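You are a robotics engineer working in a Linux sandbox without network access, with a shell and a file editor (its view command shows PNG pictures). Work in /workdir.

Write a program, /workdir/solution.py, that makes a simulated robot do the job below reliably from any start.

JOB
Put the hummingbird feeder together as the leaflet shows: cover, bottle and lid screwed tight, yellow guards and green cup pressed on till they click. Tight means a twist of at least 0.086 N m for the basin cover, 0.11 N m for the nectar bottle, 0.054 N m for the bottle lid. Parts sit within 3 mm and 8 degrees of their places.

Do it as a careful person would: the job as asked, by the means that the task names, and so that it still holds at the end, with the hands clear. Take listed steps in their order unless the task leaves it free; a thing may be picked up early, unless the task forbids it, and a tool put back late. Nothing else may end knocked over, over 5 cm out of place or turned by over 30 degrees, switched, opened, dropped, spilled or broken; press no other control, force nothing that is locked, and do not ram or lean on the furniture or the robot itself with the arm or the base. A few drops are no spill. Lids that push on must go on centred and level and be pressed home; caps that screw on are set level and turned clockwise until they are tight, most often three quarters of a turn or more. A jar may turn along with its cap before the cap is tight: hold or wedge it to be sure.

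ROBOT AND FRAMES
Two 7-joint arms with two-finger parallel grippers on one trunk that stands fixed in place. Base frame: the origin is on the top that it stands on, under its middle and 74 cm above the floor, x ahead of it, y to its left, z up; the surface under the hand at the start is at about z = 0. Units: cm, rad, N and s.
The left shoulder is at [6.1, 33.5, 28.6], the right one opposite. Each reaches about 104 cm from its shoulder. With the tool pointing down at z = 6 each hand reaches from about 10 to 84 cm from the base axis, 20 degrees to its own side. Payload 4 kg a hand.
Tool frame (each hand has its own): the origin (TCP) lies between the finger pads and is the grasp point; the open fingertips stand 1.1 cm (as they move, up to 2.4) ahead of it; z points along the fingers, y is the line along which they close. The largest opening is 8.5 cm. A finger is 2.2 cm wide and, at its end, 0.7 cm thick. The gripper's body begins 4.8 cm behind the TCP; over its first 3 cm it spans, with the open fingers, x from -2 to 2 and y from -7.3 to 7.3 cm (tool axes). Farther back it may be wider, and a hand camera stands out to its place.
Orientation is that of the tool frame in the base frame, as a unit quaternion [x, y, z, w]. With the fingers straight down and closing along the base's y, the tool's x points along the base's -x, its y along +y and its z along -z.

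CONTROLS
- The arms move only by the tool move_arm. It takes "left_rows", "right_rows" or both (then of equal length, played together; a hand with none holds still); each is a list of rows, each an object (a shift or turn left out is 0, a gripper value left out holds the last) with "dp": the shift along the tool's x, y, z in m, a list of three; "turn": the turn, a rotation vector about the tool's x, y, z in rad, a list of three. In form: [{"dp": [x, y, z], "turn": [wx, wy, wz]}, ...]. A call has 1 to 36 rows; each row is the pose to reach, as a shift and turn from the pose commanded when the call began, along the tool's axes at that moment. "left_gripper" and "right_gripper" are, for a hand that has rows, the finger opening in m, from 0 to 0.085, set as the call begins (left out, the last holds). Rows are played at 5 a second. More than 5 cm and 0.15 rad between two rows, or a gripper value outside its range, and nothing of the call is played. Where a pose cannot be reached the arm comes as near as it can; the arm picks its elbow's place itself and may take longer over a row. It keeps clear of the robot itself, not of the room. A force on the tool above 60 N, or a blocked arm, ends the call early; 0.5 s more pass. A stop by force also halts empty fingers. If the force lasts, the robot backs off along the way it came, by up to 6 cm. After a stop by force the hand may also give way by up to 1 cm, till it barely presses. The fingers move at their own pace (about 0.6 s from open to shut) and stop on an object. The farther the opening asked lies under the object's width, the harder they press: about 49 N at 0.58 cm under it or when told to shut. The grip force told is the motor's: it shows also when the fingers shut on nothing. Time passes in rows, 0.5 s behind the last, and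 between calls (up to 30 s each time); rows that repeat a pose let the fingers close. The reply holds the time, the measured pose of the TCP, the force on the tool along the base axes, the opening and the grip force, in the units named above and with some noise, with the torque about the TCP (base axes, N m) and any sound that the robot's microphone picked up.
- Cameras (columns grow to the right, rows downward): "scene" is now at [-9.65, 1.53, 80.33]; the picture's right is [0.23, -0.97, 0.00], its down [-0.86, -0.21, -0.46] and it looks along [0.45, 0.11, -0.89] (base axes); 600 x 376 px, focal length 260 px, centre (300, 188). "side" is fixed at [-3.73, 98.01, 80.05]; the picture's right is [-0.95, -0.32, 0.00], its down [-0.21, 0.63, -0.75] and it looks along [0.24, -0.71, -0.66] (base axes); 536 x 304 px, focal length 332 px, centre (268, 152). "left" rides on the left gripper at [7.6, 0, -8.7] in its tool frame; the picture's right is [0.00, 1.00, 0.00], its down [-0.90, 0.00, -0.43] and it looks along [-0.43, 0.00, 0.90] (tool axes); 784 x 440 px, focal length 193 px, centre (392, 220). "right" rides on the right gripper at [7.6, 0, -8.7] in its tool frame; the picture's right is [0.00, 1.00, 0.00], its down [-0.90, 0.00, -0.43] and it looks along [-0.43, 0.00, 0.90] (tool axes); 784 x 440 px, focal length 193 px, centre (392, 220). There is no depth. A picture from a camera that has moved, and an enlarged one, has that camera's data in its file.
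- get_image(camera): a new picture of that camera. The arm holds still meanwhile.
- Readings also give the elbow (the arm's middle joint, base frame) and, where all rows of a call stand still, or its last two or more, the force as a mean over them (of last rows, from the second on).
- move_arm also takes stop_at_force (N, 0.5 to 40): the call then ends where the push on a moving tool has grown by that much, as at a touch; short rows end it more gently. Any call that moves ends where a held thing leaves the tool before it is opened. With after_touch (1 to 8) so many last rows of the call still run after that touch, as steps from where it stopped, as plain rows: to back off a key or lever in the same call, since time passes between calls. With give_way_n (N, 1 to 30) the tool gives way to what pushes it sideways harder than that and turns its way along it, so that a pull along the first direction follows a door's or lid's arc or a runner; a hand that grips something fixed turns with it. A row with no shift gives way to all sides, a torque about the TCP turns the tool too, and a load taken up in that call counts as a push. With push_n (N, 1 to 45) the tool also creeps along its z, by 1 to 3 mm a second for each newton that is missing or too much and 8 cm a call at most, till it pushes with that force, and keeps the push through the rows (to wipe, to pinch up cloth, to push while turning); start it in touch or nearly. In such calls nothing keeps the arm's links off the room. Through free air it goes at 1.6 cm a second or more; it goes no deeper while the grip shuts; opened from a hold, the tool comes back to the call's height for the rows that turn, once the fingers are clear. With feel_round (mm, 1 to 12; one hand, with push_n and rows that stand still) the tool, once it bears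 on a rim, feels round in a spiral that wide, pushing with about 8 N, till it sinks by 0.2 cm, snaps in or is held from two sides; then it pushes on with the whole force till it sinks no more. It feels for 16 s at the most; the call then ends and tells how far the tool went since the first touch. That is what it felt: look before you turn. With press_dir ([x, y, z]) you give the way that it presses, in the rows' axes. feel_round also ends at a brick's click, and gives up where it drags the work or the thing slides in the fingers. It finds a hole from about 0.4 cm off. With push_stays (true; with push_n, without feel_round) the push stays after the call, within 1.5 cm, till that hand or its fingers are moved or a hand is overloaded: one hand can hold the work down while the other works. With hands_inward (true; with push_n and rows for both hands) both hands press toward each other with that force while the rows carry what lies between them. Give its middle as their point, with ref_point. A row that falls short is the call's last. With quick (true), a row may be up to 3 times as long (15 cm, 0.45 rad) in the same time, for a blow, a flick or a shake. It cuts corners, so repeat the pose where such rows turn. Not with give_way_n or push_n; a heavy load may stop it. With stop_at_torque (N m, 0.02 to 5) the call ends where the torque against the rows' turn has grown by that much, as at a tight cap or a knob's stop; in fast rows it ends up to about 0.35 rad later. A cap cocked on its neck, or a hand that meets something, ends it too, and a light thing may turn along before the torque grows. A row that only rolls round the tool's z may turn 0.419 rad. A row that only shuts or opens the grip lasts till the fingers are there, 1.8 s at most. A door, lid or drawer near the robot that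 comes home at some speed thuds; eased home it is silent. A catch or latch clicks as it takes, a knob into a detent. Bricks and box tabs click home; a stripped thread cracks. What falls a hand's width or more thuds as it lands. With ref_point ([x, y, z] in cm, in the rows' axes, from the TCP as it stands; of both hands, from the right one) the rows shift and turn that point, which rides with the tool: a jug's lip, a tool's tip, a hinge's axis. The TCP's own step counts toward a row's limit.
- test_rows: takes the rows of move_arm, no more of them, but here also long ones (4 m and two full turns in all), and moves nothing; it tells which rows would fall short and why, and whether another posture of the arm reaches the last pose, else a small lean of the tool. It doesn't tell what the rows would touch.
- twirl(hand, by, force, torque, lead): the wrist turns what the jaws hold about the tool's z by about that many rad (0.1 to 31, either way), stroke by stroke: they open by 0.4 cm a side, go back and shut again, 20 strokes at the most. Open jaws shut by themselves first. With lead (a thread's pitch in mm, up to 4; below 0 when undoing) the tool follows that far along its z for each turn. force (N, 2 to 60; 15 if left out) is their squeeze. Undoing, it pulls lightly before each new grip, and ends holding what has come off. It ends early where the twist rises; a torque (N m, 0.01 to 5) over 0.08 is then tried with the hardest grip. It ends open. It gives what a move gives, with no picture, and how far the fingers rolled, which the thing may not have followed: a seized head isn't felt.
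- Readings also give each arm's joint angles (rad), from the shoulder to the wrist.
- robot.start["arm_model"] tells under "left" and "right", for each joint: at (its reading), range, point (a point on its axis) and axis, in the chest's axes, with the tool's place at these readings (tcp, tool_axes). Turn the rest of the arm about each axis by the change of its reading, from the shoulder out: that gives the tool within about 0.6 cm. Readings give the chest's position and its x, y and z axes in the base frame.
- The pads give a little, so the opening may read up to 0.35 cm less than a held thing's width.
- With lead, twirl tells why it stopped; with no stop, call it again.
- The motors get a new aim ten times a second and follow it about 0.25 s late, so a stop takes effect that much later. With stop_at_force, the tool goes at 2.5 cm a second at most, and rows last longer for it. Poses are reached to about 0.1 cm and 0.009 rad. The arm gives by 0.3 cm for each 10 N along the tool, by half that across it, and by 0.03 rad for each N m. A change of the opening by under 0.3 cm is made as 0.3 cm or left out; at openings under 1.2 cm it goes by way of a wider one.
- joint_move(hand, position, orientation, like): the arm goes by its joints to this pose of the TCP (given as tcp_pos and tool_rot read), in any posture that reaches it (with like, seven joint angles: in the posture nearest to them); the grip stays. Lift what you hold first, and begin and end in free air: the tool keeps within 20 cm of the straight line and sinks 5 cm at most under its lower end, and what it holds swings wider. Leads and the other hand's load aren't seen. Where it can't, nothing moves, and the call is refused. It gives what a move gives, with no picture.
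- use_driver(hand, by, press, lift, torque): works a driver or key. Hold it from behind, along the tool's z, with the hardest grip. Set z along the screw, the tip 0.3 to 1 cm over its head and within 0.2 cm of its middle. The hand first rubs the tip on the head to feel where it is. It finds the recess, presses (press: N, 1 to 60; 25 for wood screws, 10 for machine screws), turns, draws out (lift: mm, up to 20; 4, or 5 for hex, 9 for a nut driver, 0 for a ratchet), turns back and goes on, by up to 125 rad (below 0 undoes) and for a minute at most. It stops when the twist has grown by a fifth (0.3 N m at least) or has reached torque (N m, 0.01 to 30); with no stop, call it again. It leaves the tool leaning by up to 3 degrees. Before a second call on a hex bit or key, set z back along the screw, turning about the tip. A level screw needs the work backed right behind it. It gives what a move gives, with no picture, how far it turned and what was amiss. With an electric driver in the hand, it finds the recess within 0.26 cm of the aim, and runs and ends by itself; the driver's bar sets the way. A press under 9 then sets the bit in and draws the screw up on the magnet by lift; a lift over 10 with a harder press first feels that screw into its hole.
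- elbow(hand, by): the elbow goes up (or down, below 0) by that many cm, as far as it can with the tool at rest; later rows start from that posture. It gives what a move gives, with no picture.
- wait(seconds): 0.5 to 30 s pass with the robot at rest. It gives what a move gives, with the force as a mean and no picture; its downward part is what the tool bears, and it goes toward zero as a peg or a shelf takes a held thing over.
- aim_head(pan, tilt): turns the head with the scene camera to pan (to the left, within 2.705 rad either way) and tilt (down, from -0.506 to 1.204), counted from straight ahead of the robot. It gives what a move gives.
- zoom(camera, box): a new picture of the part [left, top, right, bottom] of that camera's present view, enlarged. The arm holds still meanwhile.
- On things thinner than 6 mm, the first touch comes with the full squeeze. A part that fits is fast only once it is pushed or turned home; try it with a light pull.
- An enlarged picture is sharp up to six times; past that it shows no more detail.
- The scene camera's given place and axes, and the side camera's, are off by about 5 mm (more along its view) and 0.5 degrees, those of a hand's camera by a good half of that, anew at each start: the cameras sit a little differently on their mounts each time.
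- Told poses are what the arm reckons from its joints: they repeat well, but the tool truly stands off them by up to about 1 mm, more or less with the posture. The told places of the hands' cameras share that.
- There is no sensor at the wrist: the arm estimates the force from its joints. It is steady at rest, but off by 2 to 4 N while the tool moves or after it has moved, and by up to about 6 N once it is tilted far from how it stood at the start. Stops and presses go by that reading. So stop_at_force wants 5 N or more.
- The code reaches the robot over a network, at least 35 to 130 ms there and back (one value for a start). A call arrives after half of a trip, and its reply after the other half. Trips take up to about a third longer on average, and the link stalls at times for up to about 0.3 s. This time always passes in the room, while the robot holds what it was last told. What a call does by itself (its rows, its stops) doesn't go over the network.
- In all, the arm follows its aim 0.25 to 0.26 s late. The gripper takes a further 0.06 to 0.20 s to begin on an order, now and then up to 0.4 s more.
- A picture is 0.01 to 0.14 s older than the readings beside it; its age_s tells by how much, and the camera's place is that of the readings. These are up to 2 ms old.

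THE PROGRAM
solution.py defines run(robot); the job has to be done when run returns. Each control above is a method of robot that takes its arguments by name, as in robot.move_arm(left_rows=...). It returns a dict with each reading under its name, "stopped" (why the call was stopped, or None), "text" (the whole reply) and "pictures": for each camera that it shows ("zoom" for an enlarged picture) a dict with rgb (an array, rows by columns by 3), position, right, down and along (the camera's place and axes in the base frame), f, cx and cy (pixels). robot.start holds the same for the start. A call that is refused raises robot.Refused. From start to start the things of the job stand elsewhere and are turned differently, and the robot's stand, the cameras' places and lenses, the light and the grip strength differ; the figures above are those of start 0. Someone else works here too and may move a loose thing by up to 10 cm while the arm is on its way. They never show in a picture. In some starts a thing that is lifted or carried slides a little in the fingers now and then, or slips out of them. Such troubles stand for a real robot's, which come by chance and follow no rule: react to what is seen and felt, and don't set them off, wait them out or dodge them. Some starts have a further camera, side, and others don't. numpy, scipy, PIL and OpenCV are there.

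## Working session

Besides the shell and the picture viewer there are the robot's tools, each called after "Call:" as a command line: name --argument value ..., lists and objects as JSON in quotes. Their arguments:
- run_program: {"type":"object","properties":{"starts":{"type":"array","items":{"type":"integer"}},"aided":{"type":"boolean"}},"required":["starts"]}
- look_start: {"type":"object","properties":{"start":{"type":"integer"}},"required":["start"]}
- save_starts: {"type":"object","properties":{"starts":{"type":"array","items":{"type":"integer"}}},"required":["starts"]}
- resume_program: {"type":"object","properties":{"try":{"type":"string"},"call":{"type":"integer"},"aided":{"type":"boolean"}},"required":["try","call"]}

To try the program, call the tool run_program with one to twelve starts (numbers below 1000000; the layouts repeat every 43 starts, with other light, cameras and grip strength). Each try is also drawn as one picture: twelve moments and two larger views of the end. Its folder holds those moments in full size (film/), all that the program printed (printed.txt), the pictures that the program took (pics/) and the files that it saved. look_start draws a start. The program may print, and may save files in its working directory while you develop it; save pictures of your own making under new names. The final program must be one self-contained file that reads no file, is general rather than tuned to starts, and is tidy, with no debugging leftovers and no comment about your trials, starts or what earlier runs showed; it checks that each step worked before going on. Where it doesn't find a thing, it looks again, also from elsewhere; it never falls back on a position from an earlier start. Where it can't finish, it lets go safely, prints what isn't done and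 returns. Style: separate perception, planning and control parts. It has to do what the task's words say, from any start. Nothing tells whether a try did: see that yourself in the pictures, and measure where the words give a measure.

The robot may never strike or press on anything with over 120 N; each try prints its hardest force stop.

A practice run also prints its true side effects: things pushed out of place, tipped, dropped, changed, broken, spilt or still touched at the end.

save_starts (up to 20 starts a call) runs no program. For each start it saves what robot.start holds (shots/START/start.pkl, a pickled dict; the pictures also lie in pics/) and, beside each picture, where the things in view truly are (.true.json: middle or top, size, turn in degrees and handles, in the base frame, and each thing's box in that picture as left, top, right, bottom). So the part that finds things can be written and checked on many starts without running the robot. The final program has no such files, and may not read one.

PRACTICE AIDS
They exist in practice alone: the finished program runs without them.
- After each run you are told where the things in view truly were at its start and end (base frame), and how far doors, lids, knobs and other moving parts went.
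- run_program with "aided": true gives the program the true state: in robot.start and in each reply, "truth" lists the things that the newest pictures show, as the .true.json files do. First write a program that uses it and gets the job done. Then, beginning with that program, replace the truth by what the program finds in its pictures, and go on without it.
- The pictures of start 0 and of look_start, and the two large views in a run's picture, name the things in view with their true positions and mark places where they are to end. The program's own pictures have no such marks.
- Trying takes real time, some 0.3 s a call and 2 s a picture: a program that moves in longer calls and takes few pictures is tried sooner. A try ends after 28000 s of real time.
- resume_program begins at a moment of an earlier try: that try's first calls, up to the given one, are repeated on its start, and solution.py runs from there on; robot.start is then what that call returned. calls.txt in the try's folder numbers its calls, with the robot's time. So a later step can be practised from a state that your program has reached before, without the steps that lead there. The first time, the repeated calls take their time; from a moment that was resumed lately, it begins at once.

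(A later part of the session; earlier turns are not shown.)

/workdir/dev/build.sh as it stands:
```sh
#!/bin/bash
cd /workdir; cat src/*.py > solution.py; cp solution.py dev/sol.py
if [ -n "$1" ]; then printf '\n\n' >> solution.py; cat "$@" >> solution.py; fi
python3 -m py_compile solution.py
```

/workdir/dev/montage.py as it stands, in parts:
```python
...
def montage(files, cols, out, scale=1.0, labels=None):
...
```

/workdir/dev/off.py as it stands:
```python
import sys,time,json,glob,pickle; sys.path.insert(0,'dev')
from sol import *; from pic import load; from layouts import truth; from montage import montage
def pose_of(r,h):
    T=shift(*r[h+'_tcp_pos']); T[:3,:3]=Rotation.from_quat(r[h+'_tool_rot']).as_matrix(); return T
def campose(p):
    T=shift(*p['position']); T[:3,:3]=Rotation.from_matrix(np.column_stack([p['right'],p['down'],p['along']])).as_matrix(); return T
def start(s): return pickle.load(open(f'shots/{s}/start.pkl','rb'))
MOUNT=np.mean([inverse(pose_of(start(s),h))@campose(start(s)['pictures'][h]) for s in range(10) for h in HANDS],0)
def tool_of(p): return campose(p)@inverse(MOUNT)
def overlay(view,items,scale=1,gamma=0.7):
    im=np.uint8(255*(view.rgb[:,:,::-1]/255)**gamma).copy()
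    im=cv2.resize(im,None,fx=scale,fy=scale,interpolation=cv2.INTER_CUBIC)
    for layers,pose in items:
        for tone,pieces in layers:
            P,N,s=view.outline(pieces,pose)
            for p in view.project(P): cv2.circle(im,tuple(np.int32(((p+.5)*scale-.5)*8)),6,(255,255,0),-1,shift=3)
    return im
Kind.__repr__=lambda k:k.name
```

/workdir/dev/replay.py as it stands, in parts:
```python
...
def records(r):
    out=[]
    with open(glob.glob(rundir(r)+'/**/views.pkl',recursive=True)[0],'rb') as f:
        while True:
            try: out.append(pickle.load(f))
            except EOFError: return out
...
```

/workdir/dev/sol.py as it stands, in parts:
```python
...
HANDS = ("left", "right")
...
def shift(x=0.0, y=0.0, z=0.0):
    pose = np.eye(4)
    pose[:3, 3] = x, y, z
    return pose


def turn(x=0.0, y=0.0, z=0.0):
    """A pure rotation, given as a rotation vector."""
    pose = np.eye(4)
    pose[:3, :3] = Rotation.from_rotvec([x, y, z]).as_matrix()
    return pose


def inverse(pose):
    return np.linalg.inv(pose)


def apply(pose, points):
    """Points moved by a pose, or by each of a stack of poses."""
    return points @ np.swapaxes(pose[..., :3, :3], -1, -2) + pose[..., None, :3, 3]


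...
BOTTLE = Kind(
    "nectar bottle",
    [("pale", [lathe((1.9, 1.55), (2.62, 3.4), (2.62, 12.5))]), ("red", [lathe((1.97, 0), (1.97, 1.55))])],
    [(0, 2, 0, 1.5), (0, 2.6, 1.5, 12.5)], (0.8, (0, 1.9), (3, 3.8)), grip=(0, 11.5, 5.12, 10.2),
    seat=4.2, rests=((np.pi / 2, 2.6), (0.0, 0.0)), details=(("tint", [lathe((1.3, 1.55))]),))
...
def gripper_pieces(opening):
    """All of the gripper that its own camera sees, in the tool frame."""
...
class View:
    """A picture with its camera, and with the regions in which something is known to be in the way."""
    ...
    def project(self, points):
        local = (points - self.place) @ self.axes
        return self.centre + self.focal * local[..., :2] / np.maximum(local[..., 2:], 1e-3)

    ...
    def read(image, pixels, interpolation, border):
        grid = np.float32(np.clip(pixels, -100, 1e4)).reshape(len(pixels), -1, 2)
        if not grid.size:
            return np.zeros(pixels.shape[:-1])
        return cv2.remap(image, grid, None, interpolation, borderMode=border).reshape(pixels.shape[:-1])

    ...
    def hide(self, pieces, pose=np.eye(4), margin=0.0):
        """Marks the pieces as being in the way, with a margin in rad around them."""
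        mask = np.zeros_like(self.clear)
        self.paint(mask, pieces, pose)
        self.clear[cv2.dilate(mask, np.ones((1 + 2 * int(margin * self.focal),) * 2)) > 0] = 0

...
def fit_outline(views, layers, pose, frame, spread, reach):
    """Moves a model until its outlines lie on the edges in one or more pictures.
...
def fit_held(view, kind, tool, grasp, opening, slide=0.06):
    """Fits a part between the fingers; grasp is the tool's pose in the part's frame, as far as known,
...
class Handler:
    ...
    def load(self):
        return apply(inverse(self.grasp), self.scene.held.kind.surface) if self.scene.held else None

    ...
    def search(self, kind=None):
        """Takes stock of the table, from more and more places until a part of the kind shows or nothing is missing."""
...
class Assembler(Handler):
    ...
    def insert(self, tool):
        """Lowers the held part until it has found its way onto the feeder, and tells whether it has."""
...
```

View /workdir/view/m.png

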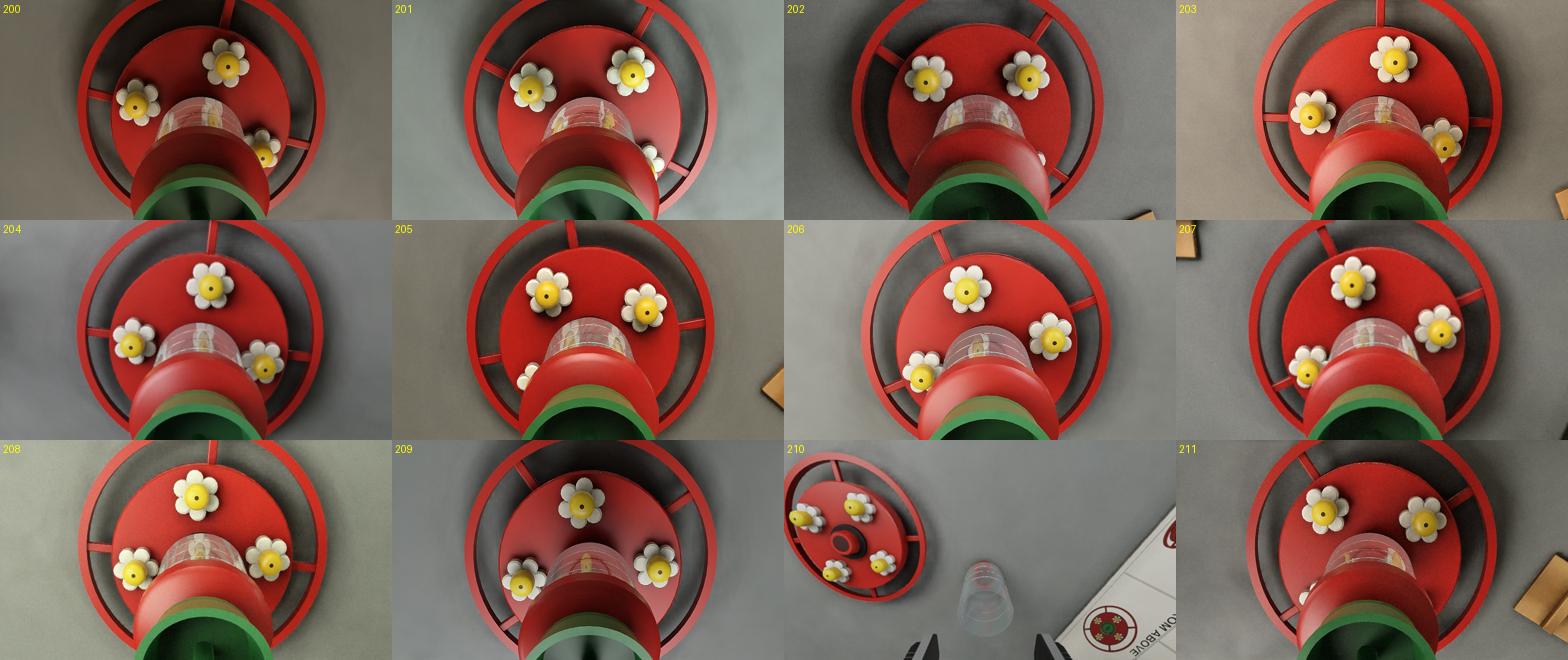

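```bash
cd /workdir && ls runs/071_start210/pics/*.png | wc -l; cat > dev/sheet.py <<'EOF'
import sys, glob, os
from PIL import Image, ImageDraw
run, cols, scale, lo, hi = sys.argv[1], int(sys.argv[2]), float(sys.argv[3]), int(sys.argv[4]), int(sys.argv[5])
r, s = run.split('_')
fs = sorted(glob.glob(f'runs/{int(r):03d}_start{s}/pics/*.png'), key=lambda p: int(os.path.basename(p).split('_')[0]))
fs = [f for f in fs if lo <= int(os.path.basename(f).split('_')[0]) <= hi]
W, H = int(784 * scale), int(440 * scale)
sheet = Image.new('RGB', (cols * W, H * ((len(fs) + cols - 1) // cols)))
for i, f in enumerate(fs):
    im = Image.open(f).convert('RGB').resize((W, H)); ImageDraw.Draw(im).text((3, 3), os.path.basename(f)[:-4], fill='yellow')
    sheet.paste(im, (i % cols * W, i // cols * H))
sheet.save('view/m.png')
EOF
python3 dev/sheet.py 71_210 4 0.5 385 490
```

```text
130
```

View /workdir/view/m.png

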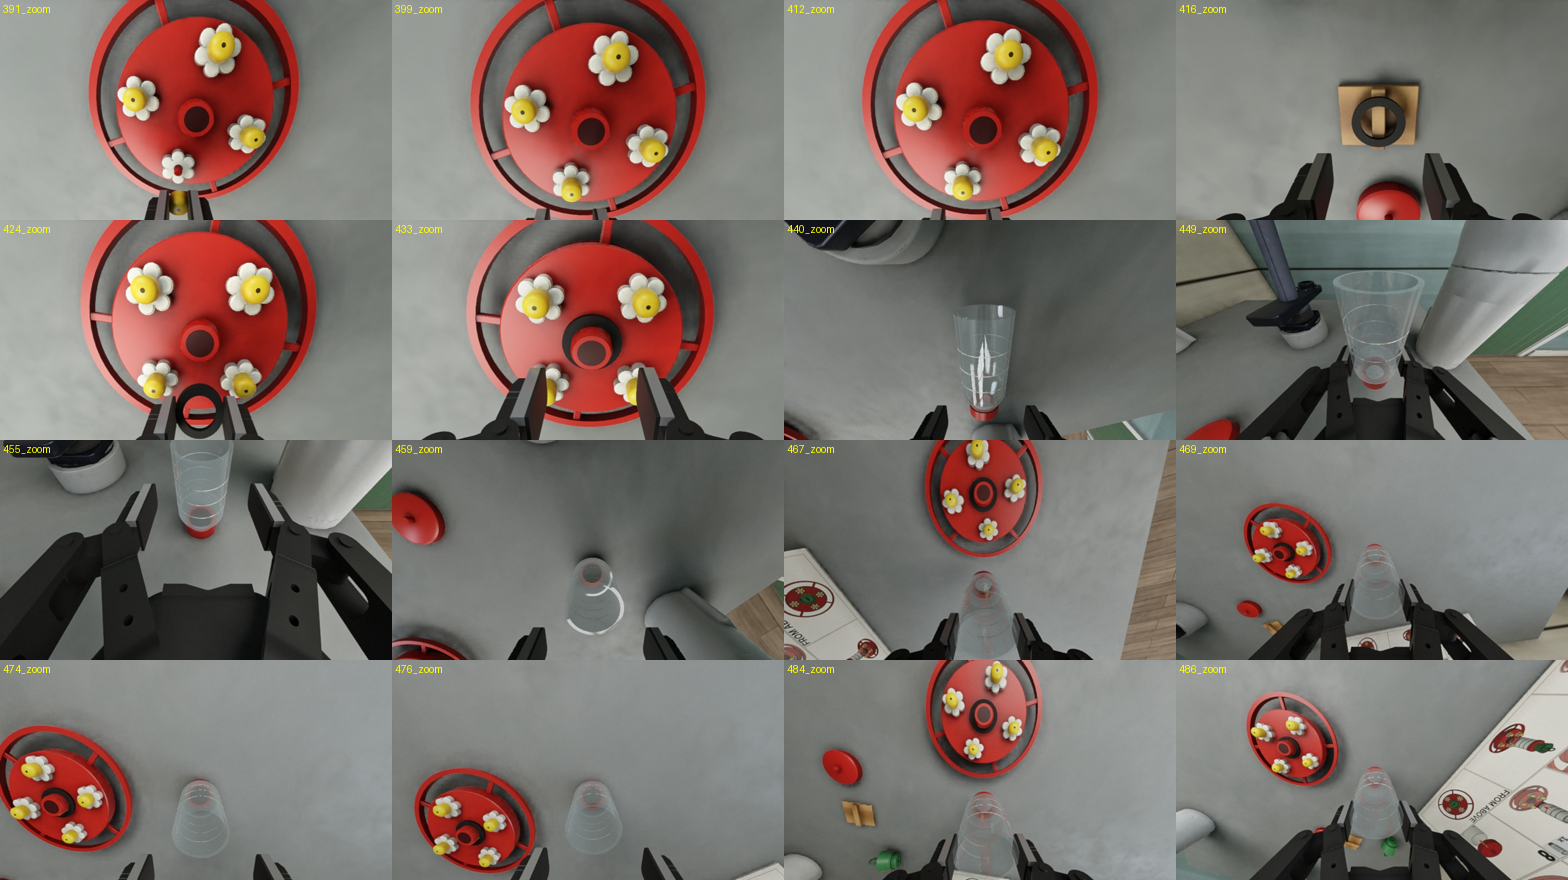

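```bash
cd /workdir && cp solution.py dev/bak/solution_071.py && dev/build.sh dev/log.py && ls dev/*.py | tr '\n' ' '; cat dev/s_held.py
```

```text
dev/_resume.py dev/bundle.py dev/e_body.py dev/e_drop.py dev/e_kin.py dev/e_pos.py dev/e_roll.py dev/e_seal.py dev/e_slip.py dev/e_survey.py dev/e_top.py dev/e_top2.py dev/ed.py dev/last.py dev/layouts.py dev/log.py dev/mkresume.py dev/montage.py dev/off.py dev/per.py dev/pic.py dev/replay.py dev/s_held.py dev/s_seal.py dev/sheet.py dev/sol.py dev/t_bottle.py dev/t_cover.py dev/t_cover2.py dev/t_detect.py dev/t_guard.py dev/t_held.py dev/t_heldg.py dev/t_heldlog.py dev/t_leaf.py dev/t_moat.py dev/t_pan.py dev/t_plan.py dev/t_route.py dev/t_spots.py dev/t_stray.py dev/t_survey.py dev/t_table.py dev/t_yaw.py dev/v.py dev/x_base.py import re,glob,sys
import numpy as np
name=sys.argv[1]; rows=[]
for f in sorted(glob.glob('runs/0[6-9][0-9]_start*/printed.txt')):
    prev=None
    for l in open(f):
        m=re.search(r'^ *(\d+) .*fit_held %s \[ *(\S+) +(\S+) *\] z(\S+) y\S+ t(\S+) s(\S+) TRUE \[(\S+), (\S+)\] y\S+ t(\d+) z\[(\S+), (\S+)\] in tool \[ *(\S+) +(\S+) +(\S+) *\]'%name,l)
        if not m: continue
        v=[float(x) for x in m.groups()]
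        if prev and prev[0]==v[0]:
            e=lambda u:np.hypot(u[1]-u[6],u[2]-u[7])
            rows.append((f[5:-12],int(v[0]),prev[5],v[5],round(v[13]-prev[13],2),round(prev[3]-prev[9],2),round(v[3]-v[9],2),round(e(prev),2),round(e(v),2),v[8])); prev=None
        else: prev=v
print(len(rows),'run call sfirm sloose slid zerr_firm zerr_loose xy_firm xy_loose tilt')
for r in rows:
    if abs(r[4])>0.25 or abs(r[5])>0.2: print(*r)
```

Call:
run_program --starts '[210]' --aided true

```text
start 210: the program ran to its end; ended at 1036 s after 559 calls; force stops 0; side effects: none; picture: runs/072_start210/film.png
truly, at the start (base frame, cm): feeder basin middle [43.8, 10.8, 1.7], turned -166.0 degrees; perch ring middle [55.6, -8.1, 0.5], turned 173.0 degrees; port flower middle [11.3, -2.9, 0.4], turned 21.0 degrees; port flower middle [25.3, 5.1, 0.4], turned 22.0 degrees; port flower middle [-9.0, -10.0, 0.4], turned -175.0 degrees; port flower middle [42.1, -17.5, 0.4], turned -170.0 degrees; seal ring middle [22.6, -12.2, 1.5], turned -175.0 degrees; basin cover middle [85.4, -5.5, 1.5], turned 165.0 degrees; bee guard middle [32.7, 15.7, 0.7], turned -9.0 degrees; bee guard middle [20.1, -24.8, 0.7], turned 81.0 degrees; nectar bottle middle [0.1, 16.0, 2.6], turned 179.0 degrees; bottle lid middle [20.9, -2.7, 1.2], turned -69.0 degrees; ant moat middle [28.6, -22.4, 2.4], turned -28.0 degrees; leaflet middle [64.0, -32.2, 13.3], turned -178.0 degrees; drying block middle [22.6, -12.2, 0.7], turned -175.0 degrees
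truly, at the end (base frame, cm): feeder basin middle [44.4, 10.5, 1.7], turned 59.0 degrees; perch ring middle [44.4, 10.5, 2.1], turned 90.0 degrees; port flower middle [44.1, 15.0, 4.2], turned -26.0 degrees; port flower middle [40.0, 10.2, 4.2], turned -57.0 degrees; port flower middle [48.8, 10.9, 4.2], turned 83.0 degrees; port flower middle [44.7, 6.2, 4.2], turned -163.0 degrees; seal ring middle [44.4, 10.6, 4.0], turned 139.0 degrees; basin cover middle [44.4, 10.5, 4.0], turned 94.0 degrees; bee guard middle [44.1, 14.9, 5.3], turned -70.0 degrees; bee guard middle [48.8, 10.9, 5.3], turned -61.0 degrees; bee guard middle [40.0, 10.2, 5.3], turned -151.0 degrees; nectar bottle middle [44.4, 10.5, 10.4], turned -166.0 degrees; bottle lid middle [44.4, 10.5, 17.0], turned -17.0 degrees; ant moat middle [44.4, 10.5, 20.5], turned 83.0 degrees
2 -1.553 
 558 1030.9   < track_feeder True cover [44.43 10.62] z2.58 y-19 t0.0 s1.80 TRUE [44.4, 10.5] y94.0 t0 z[2.6, 5.5] best 0.87 
 558 1030.9  > empty_hand
 559 1036.4    . l J  [42.68, 32.88, 76.04] F [0.8, -0.7, 2.0] Tz -0.14 w 6.36 g 0.0 q3,7 0.096 0.009 
                                                                                                                                                                                                                                                                                                                                                                                                                                                                                                                                                                                                                                                                                                                                                                                                                                                                                                                                                                                                                                                                                                                                                                                                                                                                                                                      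                                                                                                                                                                                                                                                                                                                                                                                                                                                                                                                                                                                                                                                                                                                                                                                                                                                                                                                                                                  
END calls 559 t 1036.4 mounted 15
```

```bash
cd /workdir && grep -E "fit_held bottle|TROUBLE|track_top" runs/072_start210/printed.txt | sed 's/  */ /g' | cut -c1-210; python3 dev/s_held.py bottle | head -40; cat dev/replay.py
```

```text
 388 701.7 !! TROUBLE set_down the left arm has no clear way
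 394 725.9 < fit_held bottle [13.73 13.17] z4.89 y150 t0.7 s0.74 TRUE [13.7, 13.1] y-30.0 t0 z[4.9, 17.5] in tool [ 9.44 -0.05 3.62] was [ 9.4 -0.04 3.52] rot [ 0.13 -0.58 -0. ] 
 394 725.9 < fit_held bottle [13.59 13.2 ] z4.84 y150 t0.3 s0.79 TRUE [13.7, 13.1] y-30.0 t0 z[4.9, 17.5] in tool [ 9.48 -0.05 3.68] was [ 9.4 -0.04 3.52] rot [-0.01 0.29 -0. ] 
 412 762.7 < fit_held bottle [47.44 -0.81] z7.03 y-150 t0.6 s0.76 TRUE [47.4, -0.7] y30.0 t0 z[7.0, 19.6] in tool [ 0.14 -0.04 12.25] was [ 0.03 -0.08 12.25] rot [-0.14 0.58 0. ] 
 412 762.7 < fit_held bottle [47.45 -0.86] z6.61 y-150 t0.1 s0.79 TRUE [47.4, -0.7] y30.0 t0 z[7.0, 19.6] in tool [ 0.02 -0.04 12.67] was [ 0.03 -0.08 12.25] rot [-0.18 -0.01 0. ] 
 412 762.7 !! TROUBLE sight_feeder the nectar bottle isn't where it was between the fingers
 414 773.9 < fit_held bottle [50.05 -5.89] z5.04 y-0 t0.4 s0.73 TRUE [50.0, -6.0] y-180.0 t0 z[5.5, 18.0] in tool [-0.07 -0.04 12.66] was [ 0.02 -0.04 12.67] rot [0.03 0.42 0. ] 
 414 773.9 < fit_held bottle [50.03 -5.95] z5.11 y-0 t0.1 s0.75 TRUE [50.0, -6.0] y-180.0 t0 z[5.5, 18.0] in tool [-0.06 -0.04 12.59] was [ 0.02 -0.04 12.67] rot [ 0.03 -0.02 0. ] 
 442 820.3 < fit_held bottle [33.9 4.66] z7.03 y90 t0.6 s0.86 TRUE [33.9, 4.7] y-90.0 t0 z[7.0, 19.5] in tool [ 0.09 0.01 12.29] was [-0.02 0.03 12.3 ] rot [0.13 0.75 0. ] 
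 442 820.3 < fit_held bottle [33.91 4.66] z7.04 y90 t0.5 s0.86 TRUE [33.9, 4.7] y-90.0 t0 z[7.0, 19.5] in tool [ 0.09 0.01 12.28] was [-0.02 0.03 12.3 ] rot [0.13 0.7 0. ] 
 484 905.7 < track_top True bottle [44.66 10.77] z4.20 y53 t0.0 s0.77 TRUE [44.6, 10.8] y-129.0 t0 z[4.2, 16.7] best 0.85 
 538 1003.3 < track_top True lid [44.31 10.6 ] z15.80 y53 t0.0 s1.35 TRUE [44.4, 10.6] y-17.0 t0 z[15.8, 18.2] best 0.84 
90 run call sfirm sloose slid zerr_firm zerr_loose xy_firm xy_loose tilt
061_start14 355 1.0 1.0 -0.13 3.12 3.25 0.1 0.11 90.0
062_start10 377 0.99 0.97 -0.53 -0.05 -0.05 0.17 0.26 0.0
062_start10 392 0.83 0.95 0.63 0.65 0.02 0.06 0.06 0.0
062_start12 426 0.74 0.7 -0.17 -0.24 0.0 0.04 0.06 1.0
065_start9 576 0.65 0.67 -0.02 3.72 3.74 0.09 0.09 90.0
066_start15 2242 0.56 0.57 -0.01 2.66 2.67 0.05 0.05 90.0
068_start38 433 0.83 0.84 0.3 0.02 -0.28 0.04 0.06 1.0
069_start121 378 0.88 0.87 0.18 -0.21 -0.37 0.2 0.04 1.0
070_start133 417 0.67 0.9 0.58 0.02 -0.74 0.08 0.18 0.0
072_start210 412 0.76 0.79 0.42 0.03 -0.39 0.12 0.17 0.0
072_start210 414 0.73 0.75 -0.07 -0.46 -0.39 0.12 0.06 0.0
import sys; sys.path.insert(0,'dev')
from off import *
NAMES={k.name:k for k in KINDS}
def rundir(r):
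    r,_,s=str(r).partition("_"); return glob.glob("runs/%03d_start%s"%(int(r),s or "*"))[0]
@__import__('functools').lru_cache(None)
def records(r):
    out=[]
    with open(glob.glob(rundir(r)+'/**/views.pkl',recursive=True)[0],'rb') as f:
        while True:
            try: out.append(pickle.load(f))
            except EOFError: return out
def restore(r,d):
    """view, scene of a record"""
    if 'rgb' in d: return restore2(d)
    Z=sorted(glob.glob(rundir(r)+'/pics/*_zoom.png'),key=lambda f:int(f.split('/')[-1].split('_')[0])); k=d['last_zoom']+len(Z)-records(r)[-1]['last_zoom']
    p=load(Z[k-1])
    if p['rgb'].shape[:2]!=d['shape']:
        t=[load(f)['rgb'] for f in Z[k-4:k]]; p['rgb']=np.vstack([np.hstack(t[:2]),np.hstack(t[2:])])
    v=View(p); v.place,v.axes,v.focal,v.centre=d['place'],d['axes'],d['focal'],d['centre']; v.clear=cv2.imdecode(d['clear'],0)
    sc=Scene(d['shoulders']); sc.things=[Thing(NAMES[n],P,s) for n,P,s in d['things']]; sc.mounted=[sc.things[i] for i in d['mounted']]
    sc.held=None if d['held'] is None else sc.things[d['held']]; sc.leaflet,sc.table=d['leaflet'],np.load('shots/%d/table.npy'%(int(rundir(r).split('start')[1])%43))
    return v,sc
def restore2(d):
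    v=View(dict(rgb=cv2.imdecode(d['rgb'],1),position=d['place'],right=d['axes'][:,0],down=d['axes'][:,1],along=d['axes'][:,2],f=d['focal'],cx=d['centre'][0]+.5,cy=d['centre'][1]+.5)); v.clear=cv2.imdecode(d['clear'],0)
    sc=Scene(d['shoulders']); sc.things=[Thing(NAMES[n],P,s) for n,P,s in d['things']]; sc.mounted=[sc.things[i] for i in d['mounted']]
    sc.held=None if d['held'] is None else sc.things[d['held']]; sc.leaflet,sc.table=d['leaflet'],d['table']
    return v,sc
def at(r,n):
    d=[d for d in records(r) if d['n']<=n][-1]; return (*restore(r,d),d)
def draw(v,things,scale=1):
    im=overlay(v,[(t.kind.layers,t.pose) for t in things],scale)
    m=cv2.resize(v.clear,None,fx=scale,fy=scale,interpolation=cv2.INTER_NEAREST)==0
    im[m]=(im[m]*0.75+np.array([0,50,0])*0.8).astype(np.uint8); return im
if __name__=='__main__':
    r=sys.argv[1]; ims=[]; ns=[int(a) for a in sys.argv[4:]]
    for n in ns:
        v,sc,d=at(r,n); im=draw(v,sc.things); ims.append(cv2.resize(im,(784,int(784*im.shape[0]/im.shape[1])),interpolation=cv2.INTER_AREA))
    montage(ims,int(sys.argv[2]),'view/m.png',float(sys.argv[3]),labels=ns)
def planner_at(r,n):
    from types import SimpleNamespace as NS
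    v,sc,d=at(r,n); st=pickle.load(open(glob.glob(rundir(r)+'/**/start_small.pkl',recursive=True)[0],'rb'))
    arms={h:NS(kinematics=Kinematics(st['arm_model'][h],shift(*st['chest position'])),joints=d['arms'][h][1],bumps=[]) for h in HANDS}
    return Planner(sc,arms),sc,d
```

```bash
cd /workdir && sed -n 80,120p dev/log.py | cut -c1-260; cat dev/off.py | head -40; cat runs/071_start210/pics/467_zoom.json; grep -n -c zoom runs/071_start210/calls.txt
```

```text
             clear=cv2.imencode('.png', v.clear)[1], rgb=cv2.imencode('.png', np.uint8(np.clip(picture['rgb'], 0, 255)))[1], things=[(t.kind.name, t.pose.copy(), t.score) for t in sc.things], mounted=[sc.things.index(t) for t in sc.mounted if t in sc.things],
             held=sc.things.index(sc.held) if sc.held else None, leaflet=sc.leaflet, table=sc.table, shoulders=sc.shoulders, grasp=A.grasp, mounts=self.mounts, hand=A.arm.hand,
             arms={h: (a.pose, a.joints, a.opening) for h, a in self.arms.items()}, truth=_L['link'].readings.get('truth'))
    with open('views.pkl', 'ab') as f: _pk.dump(d, f)
    return v
Eyes.view_of = _lview
_init = Assembler.__init__
def _linit(self, link):
    _L['asm'] = self; _init(self, link)
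    s = dict(link.readings); s['pictures'] = {c: {**p, 'rgb': p['rgb'].shape} for c, p in s['pictures'].items()}
    _pk.dump(s, open('start_small.pkl', 'wb'))
Assembler.__init__ = _linit
_run = run
def run(robot):
    try: _run(robot)
    except Exception: print(_tb.format_exc()[-1500:])
    print(' ' * 2200); print('END calls', _L['n'], 't', _L['link'].readings['t'], 'mounted', len(_L['asm'].scene.mounted))
import sys,time,json,glob,pickle; sys.path.insert(0,'dev')
from sol import *; from pic import load; from layouts import truth; from montage import montage
def pose_of(r,h):
    T=shift(*r[h+'_tcp_pos']); T[:3,:3]=Rotation.from_quat(r[h+'_tool_rot']).as_matrix(); return T
def campose(p):
    T=shift(*p['position']); T[:3,:3]=Rotation.from_matrix(np.column_stack([p['right'],p['down'],p['along']])).as_matrix(); return T
def start(s): return pickle.load(open(f'shots/{s}/start.pkl','rb'))
MOUNT=np.mean([inverse(pose_of(start(s),h))@campose(start(s)['pictures'][h]) for s in range(10) for h in HANDS],0)
def tool_of(p): return campose(p)@inverse(MOUNT)
def overlay(view,items,scale=1,gamma=0.7):
    im=np.uint8(255*(view.rgb[:,:,::-1]/255)**gamma).copy()
    im=cv2.resize(im,None,fx=scale,fy=scale,interpolation=cv2.INTER_CUBIC)
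    for layers,pose in items:
        for tone,pieces in layers:
            P,N,s=view.outline(pieces,pose)
            for p in view.project(P): cv2.circle(im,tuple(np.int32(((p+.5)*scale-.5)*8)),6,(255,255,0),-1,shift=3)
    return im
Kind.__repr__=lambda k:k.name
{"position": [48.72, 9.81, 27.88], "right": [0.2609, 0.9653, 0.0012], "down": [0.8711, -0.236, 0.4307], "along": [0.416, -0.1113, -0.9025], "f": 275.7, "cx": 395.6, "cy": 314.3, "age_s": 0.115}122
```

```bash
cd /workdir && cat > /tmp/b210.py <<'EOF'
import sys; sys.path.insert(0,"dev")
from replay import *
d=records('72_210')[-1]; print(d['mounts'])
ims=[]
for n in (467,484,501,517,533,550,567,583,600):
    fs=glob.glob('runs/071_start210/pics/%d_zoom.png'%n)
    if not fs: print('no',n); continue
    p=load(fs[0]); tool=tool_of(p)
    best=None
    for h in HANDS:
        v=View(p); v.place=apply(tool,d['mounts'][h])[0]; op=5.05
        v.hide(gripper_pieces(op),tool,0.003)
        grasp=inverse(shift(0,0,12.28)@turn(x=np.pi))
        firm,loose=(fit_held(v,BOTTLE,tool,grasp,op,s) for s in (0.06,1.0))
        slid=(loose.middle-firm.middle)@tool[:3,2]
        fit=fit_outline([v],[*BOTTLE.layers,*BOTTLE.details],firm.pose,tool,(0.01,0,0,0,0,0),0.1)
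        print(n,h,'firm %.2f loose %.2f slid %.2f'%(firm.score,loose.score,slid),(inverse(tool)@firm.pose)[:3,3].round(2),(inverse(tool)@loose.pose)[:3,3].round(2),'seen',fit.seen.round(2),'sup',fit.support.round(2))
    if len(ims)<4:
        c=v.project(firm.place).astype(int)
        for t in (firm,loose):
            im=overlay(v,[([*BOTTLE.layers,*BOTTLE.details],t.pose)],3); ims.append(im[3*(c[1]-40):3*(c[1]+160),3*(c[0]-90):3*(c[0]+90)])
ims=[cv2.resize(i,(390,430)) for i in ims]
montage(ims,4,'view/m.png',1)
EOF
python3 /tmp/b210.py
```

```text
{'left': array([ 7.58903476, -0.06116425, -8.8136861 ]), 'right': array([ 7.51091986, -0.3791517 , -8.55300906])}
467 left firm 0.72 loose 0.71 slid -0.05 [ 0.11  0.25 12.27] [ 0.12  0.24 12.23] seen [0.64 1.   1.  ] sup [0.55 0.66 0.9 ]
467 right firm 0.67 loose 0.67 slid 0.38 [ 0.1  -0.1  12.28] [-1.000e-02 -9.000e-02  1.266e+01] seen [0.62 1.   1.  ] sup [0.49 0.66 0.88]
484 left firm 0.69 loose 0.70 slid 0.28 [ 0.08  0.43 12.27] [ 0.02  0.45 12.55] seen [0.63 1.   1.  ] sup [0.57 0.74 0.79]
484 right firm 0.75 loose 0.75 slid 0.12 [ 0.07  0.08 12.29] [ 0.04  0.09 12.41] seen [0.6 1.  1. ] sup [0.7  0.76 0.79]
no 501
517 left firm 0.70 loose 0.71 slid 0.27 [ 0.18  0.51 12.27] [ 0.11  0.53 12.54] seen [0.64 1.   1.  ] sup [0.57 0.79 0.81]
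517 right firm 0.74 loose 0.75 slid 0.36 [ 0.16  0.15 12.29] [ 0.06  0.17 12.64] seen [0.6 1.  1. ] sup [0.7  0.74 0.8 ]
533 left firm 0.68 loose 0.72 slid 0.26 [ 0.04  0.48 12.26] [-0.03  0.5  12.52] seen [0.64 1.   1.  ] sup [0.56 0.77 0.82]
533 right firm 0.74 loose 0.75 slid 0.34 [ 0.03  0.12 12.28] [-0.07  0.14 12.62] seen [0.6 1.  1. ] sup [0.68 0.76 0.79]
550 left firm 0.72 loose 0.75 slid 0.30 [ 0.03  0.42 12.27] [-0.05  0.43 12.57] seen [0.61 1.   1.  ] sup [0.64 0.75 0.85]
550 right firm 0.78 loose 0.76 slid 0.38 [1.000e-02 7.000e-02 1.229e+01] [-0.09  0.08 12.66] seen [0.59 1.   1.  ] sup [0.74 0.77 0.84]
567 left firm 0.71 loose 0.71 slid 0.26 [ 0.05  0.39 12.27] [-0.02  0.42 12.53] seen [0.62 1.   1.  ] sup [0.66 0.74 0.82]
567 right firm 0.77 loose 0.76 slid 0.41 [ 0.03  0.05 12.29] [-0.08  0.06 12.7 ] seen [0.59 1.   1.  ] sup [0.76 0.74 0.78]
583 left firm 0.73 loose 0.76 slid 0.31 [-0.02  0.37 12.27] [-0.1   0.39 12.58] seen [0.62 1.   1.  ] sup [0.62 0.74 0.86]
583 right firm 0.75 loose 0.76 slid 0.40 [-0.04  0.02 12.29] [-0.15  0.03 12.69] seen [0.58 1.   1.  ] sup [0.68 0.76 0.85]
600 left firm 0.71 loose 0.73 slid 0.27 [ 0.14  0.35 12.27] [ 0.07  0.37 12.54] seen [0.63 1.   1.  ] sup [0.61 0.76 0.83]
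600 right firm 0.78 loose 0.76 slid 0.33 [ 0.12  0.   12.28] [3.000e-02 1.000e-02 1.261e+01] seen [0.59 1.   1.  ] sup [0.73 0.71 0.83]
```

View /workdir/view/m.png

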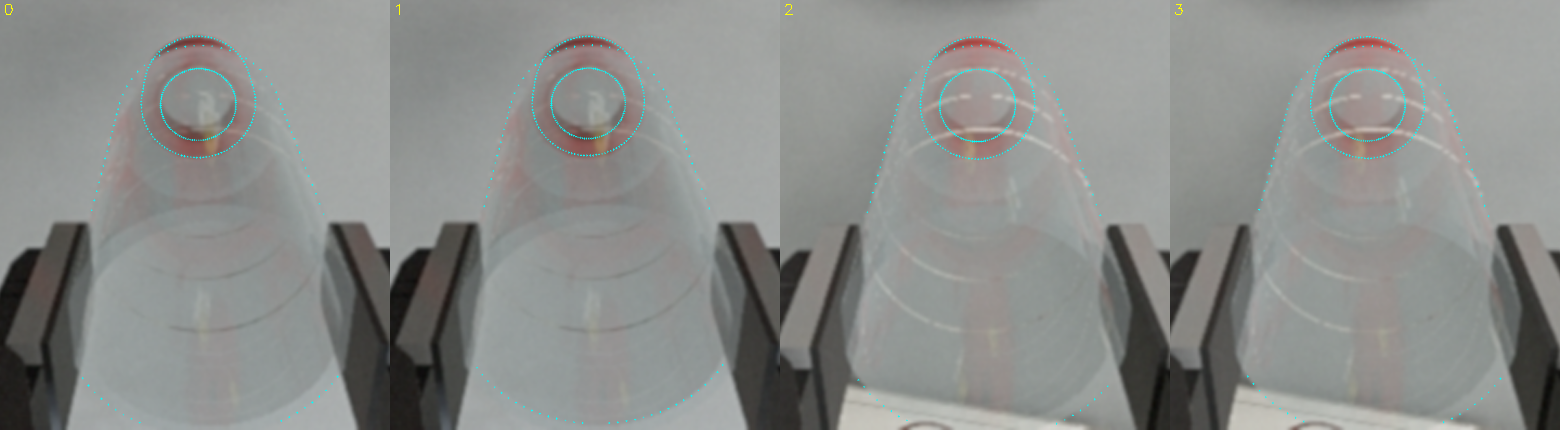

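```bash
cd /workdir && python3 - <<'EOF'
import re,glob,collections,numpy as np
C=collections.defaultdict(list); top=collections.defaultdict(list); held=collections.defaultdict(list); seat=collections.defaultdict(list); feed=[]; ring=[]
n=0
for f in sorted(glob.glob('runs/0[67][0-9]_start*/printed.txt')):
    txt=open(f).read(); run=f[6:-12].replace('_start','_')
    if 'END calls' not in txt: continue
    forced='RESULTS' in txt
    n+=not forced
    for l in txt.split('\n'):
        m=re.search(r'^ *(\d+) .*!! TROUBLE \S+ (.*)',l)
        if m and not forced and 'forced' not in l: C[re.sub(r'left|right','X',m[2])[:70]].append(run+':'+m[1])
        m=re.search(r'track_top (\w+) (\w+) \[ *(\S+) +(\S+) *\].*TRUE \[(\S+), (\S+)\].*best (\S+)',l)
        if m: top[m[2]].append((float(m[7]),np.hypot(float(m[3])-float(m[5]),float(m[4])-float(m[6]))))
        m=re.search(r'fit_held (\w+) .* t(\S+) s(\S+) TRUE \S+ \S+ y\S+ t(\d+) ',l)
        if m and int(m[4])<=1: held[m[1]].append((float(m[3]),float(m[2])))
        m=re.search(r'fit_seated (\w+) .* s(\S+) TRUE .* t(\d+) z\[(\S+),',l)
        if m and int(m[3])<=2: seat[m[1]].append(float(m[2]))
        m=re.search(r'track_feeder .*best (\S+)',l)
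        if m: feed.append(float(m[1]))
        m=re.search(r'track_ring .*best (\S+)',l)
        if m: ring.append(float(m[1]))
print(n,'plain runs')
for k,v in sorted(C.items(),key=lambda kv:-len(kv[1])): print(len(v),k,'|',' '.join(v[-6:]))
q=lambda a:np.percentile(a,[0,2,10,50]).round(2)
for k,v in top.items(): v=np.array(v); print('top',k,len(v),q(v[:,0]),'err',np.percentile(v[:,1],[50,90,100]).round(2))
for k,v in held.items(): v=np.array(v); print('held',k,len(v),q(v[:,0]),'tilt',np.percentile(v[:,1],[50,98,100]).round(1))
for k,v in seat.items(): print('seated',k,len(v),q(v))
print('feeder',len(feed),q(feed),'ring',len(ring),q(ring))
EOF
```

```text
38 plain runs
33 what the X hand held slipped out of it | 70_119:88 70_132:36 70_133:48 70_133:220 70_133:395 70_133:543
32 the ant moat is not where it was | 69_119:1210 69_119:1364 69_119:1517 69_119:1667 69_119:1820 69_128:474
31 the X arm has no clear way | 61_2:470 61_2:470 61_2:470 61_4:396 68_38:412 72_210:388
11 the seal ring doesn't sit in its place | 68_59:328 68_80:485 69_107:356 69_129:350 69_131:319 70_119:393
11 the port flower is not where it was | 62_14:829 62_14:961 62_14:1093 62_14:1222 62_14:1354 62_14:1485
9 the seal ring can't be brought to the feeder | 62_2:785 62_2:917 62_2:1049 62_2:1181 62_2:1313 62_2:1445
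8 joint_move was refused: it found no way there; nothing moved | 62_10:515 62_10:516 62_10:517 62_10:518 62_10:519 62_10:520
5 the nectar bottle can't be brought to the feeder | 62_12:451 62_12:476 62_12:512 62_12:548 62_12:595
5 the nectar bottle is not where it was | 62_12:726 62_12:859 62_12:994 62_12:1132 62_7:357
5 the seal ring slipped out of the fingers | 68_80:368 68_80:387 68_80:406 68_80:425 68_80:444
4 the port flower isn't where it was between the fingers | 62_12:144 62_12:162 62_12:180 62_2:221
4 the fingers missed the feeder basin | 68_18:41 69_121:42 69_125:42 69_127:45
3 the fingers missed the port flower | 61_10:124 62_2:175 69_107:181
3 the perch ring doesn't sit in its place | 70_119:79 70_119:126 70_133:88
2 neither arm has room | 62_10:73 62_10:485
2 the nectar bottle isn't where it was between the fingers | 62_10:392 72_210:412
2 something is in the way of the ant moat | 69_130:477 69_130:483
1 the fingers missed the perch ring | 61_14:56
1 the ant moat slipped out of the fingers | 61_2:450
1 the fingers missed the seal ring | 61_4:322
1 the port flower doesn't sit in its place | 68_18:174
1 the ant moat doesn't find its way onto the feeder | 68_18:540
1 the bee guard doesn't find its way onto the feeder | 68_71:260
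1 the perch ring slipped out of the fingers | 69_119:60
1 the fingers missed the basin cover | 69_128:62
top bottle 42 [0.75 0.75 0.76 0.85] err [0.08 0.12 0.16]
top lid 41 [0.8  0.81 0.83 0.9 ] err [0.09 0.19 0.25]
held ring 222 [0.03 0.05 0.58 0.9 ] tilt [0.4 1.9 3.1]
held cover 138 [0.63 0.81 0.88 0.98] tilt [0.4 1.2 1.9]
held basin 56 [0.72 0.72 0.8  1.  ] tilt [0.4 1.3 1.3]
held flower 410 [0.   0.42 0.55 0.73] tilt [0.3 0.7 1. ]
held guard 486 [0.  0.7 0.9 1. ] tilt [0.3 0.7 0.8]
held bottle 174 [0.61 0.66 0.73 0.89] tilt [0.6 2.9 4.7]
held lid 86 [0.82 0.89 0.98 1.  ] tilt [0.3 0.8 0.9]
held moat 124 [0.55 0.56 0.64 0.8 ] tilt [0.4 1.1 1.7]
seated ring 90 [0.4  0.53 0.66 0.8 ]
seated flower 171 [0.45 0.78 0.91 0.97]
seated guard 173 [0.64 0.68 0.76 0.95]
seated moat 35 [0.57 0.58 0.69 0.91]
feeder 1633 [0.   0.46 0.73 0.85] ring 298 [0.43 0.52 0.57 0.71]
```

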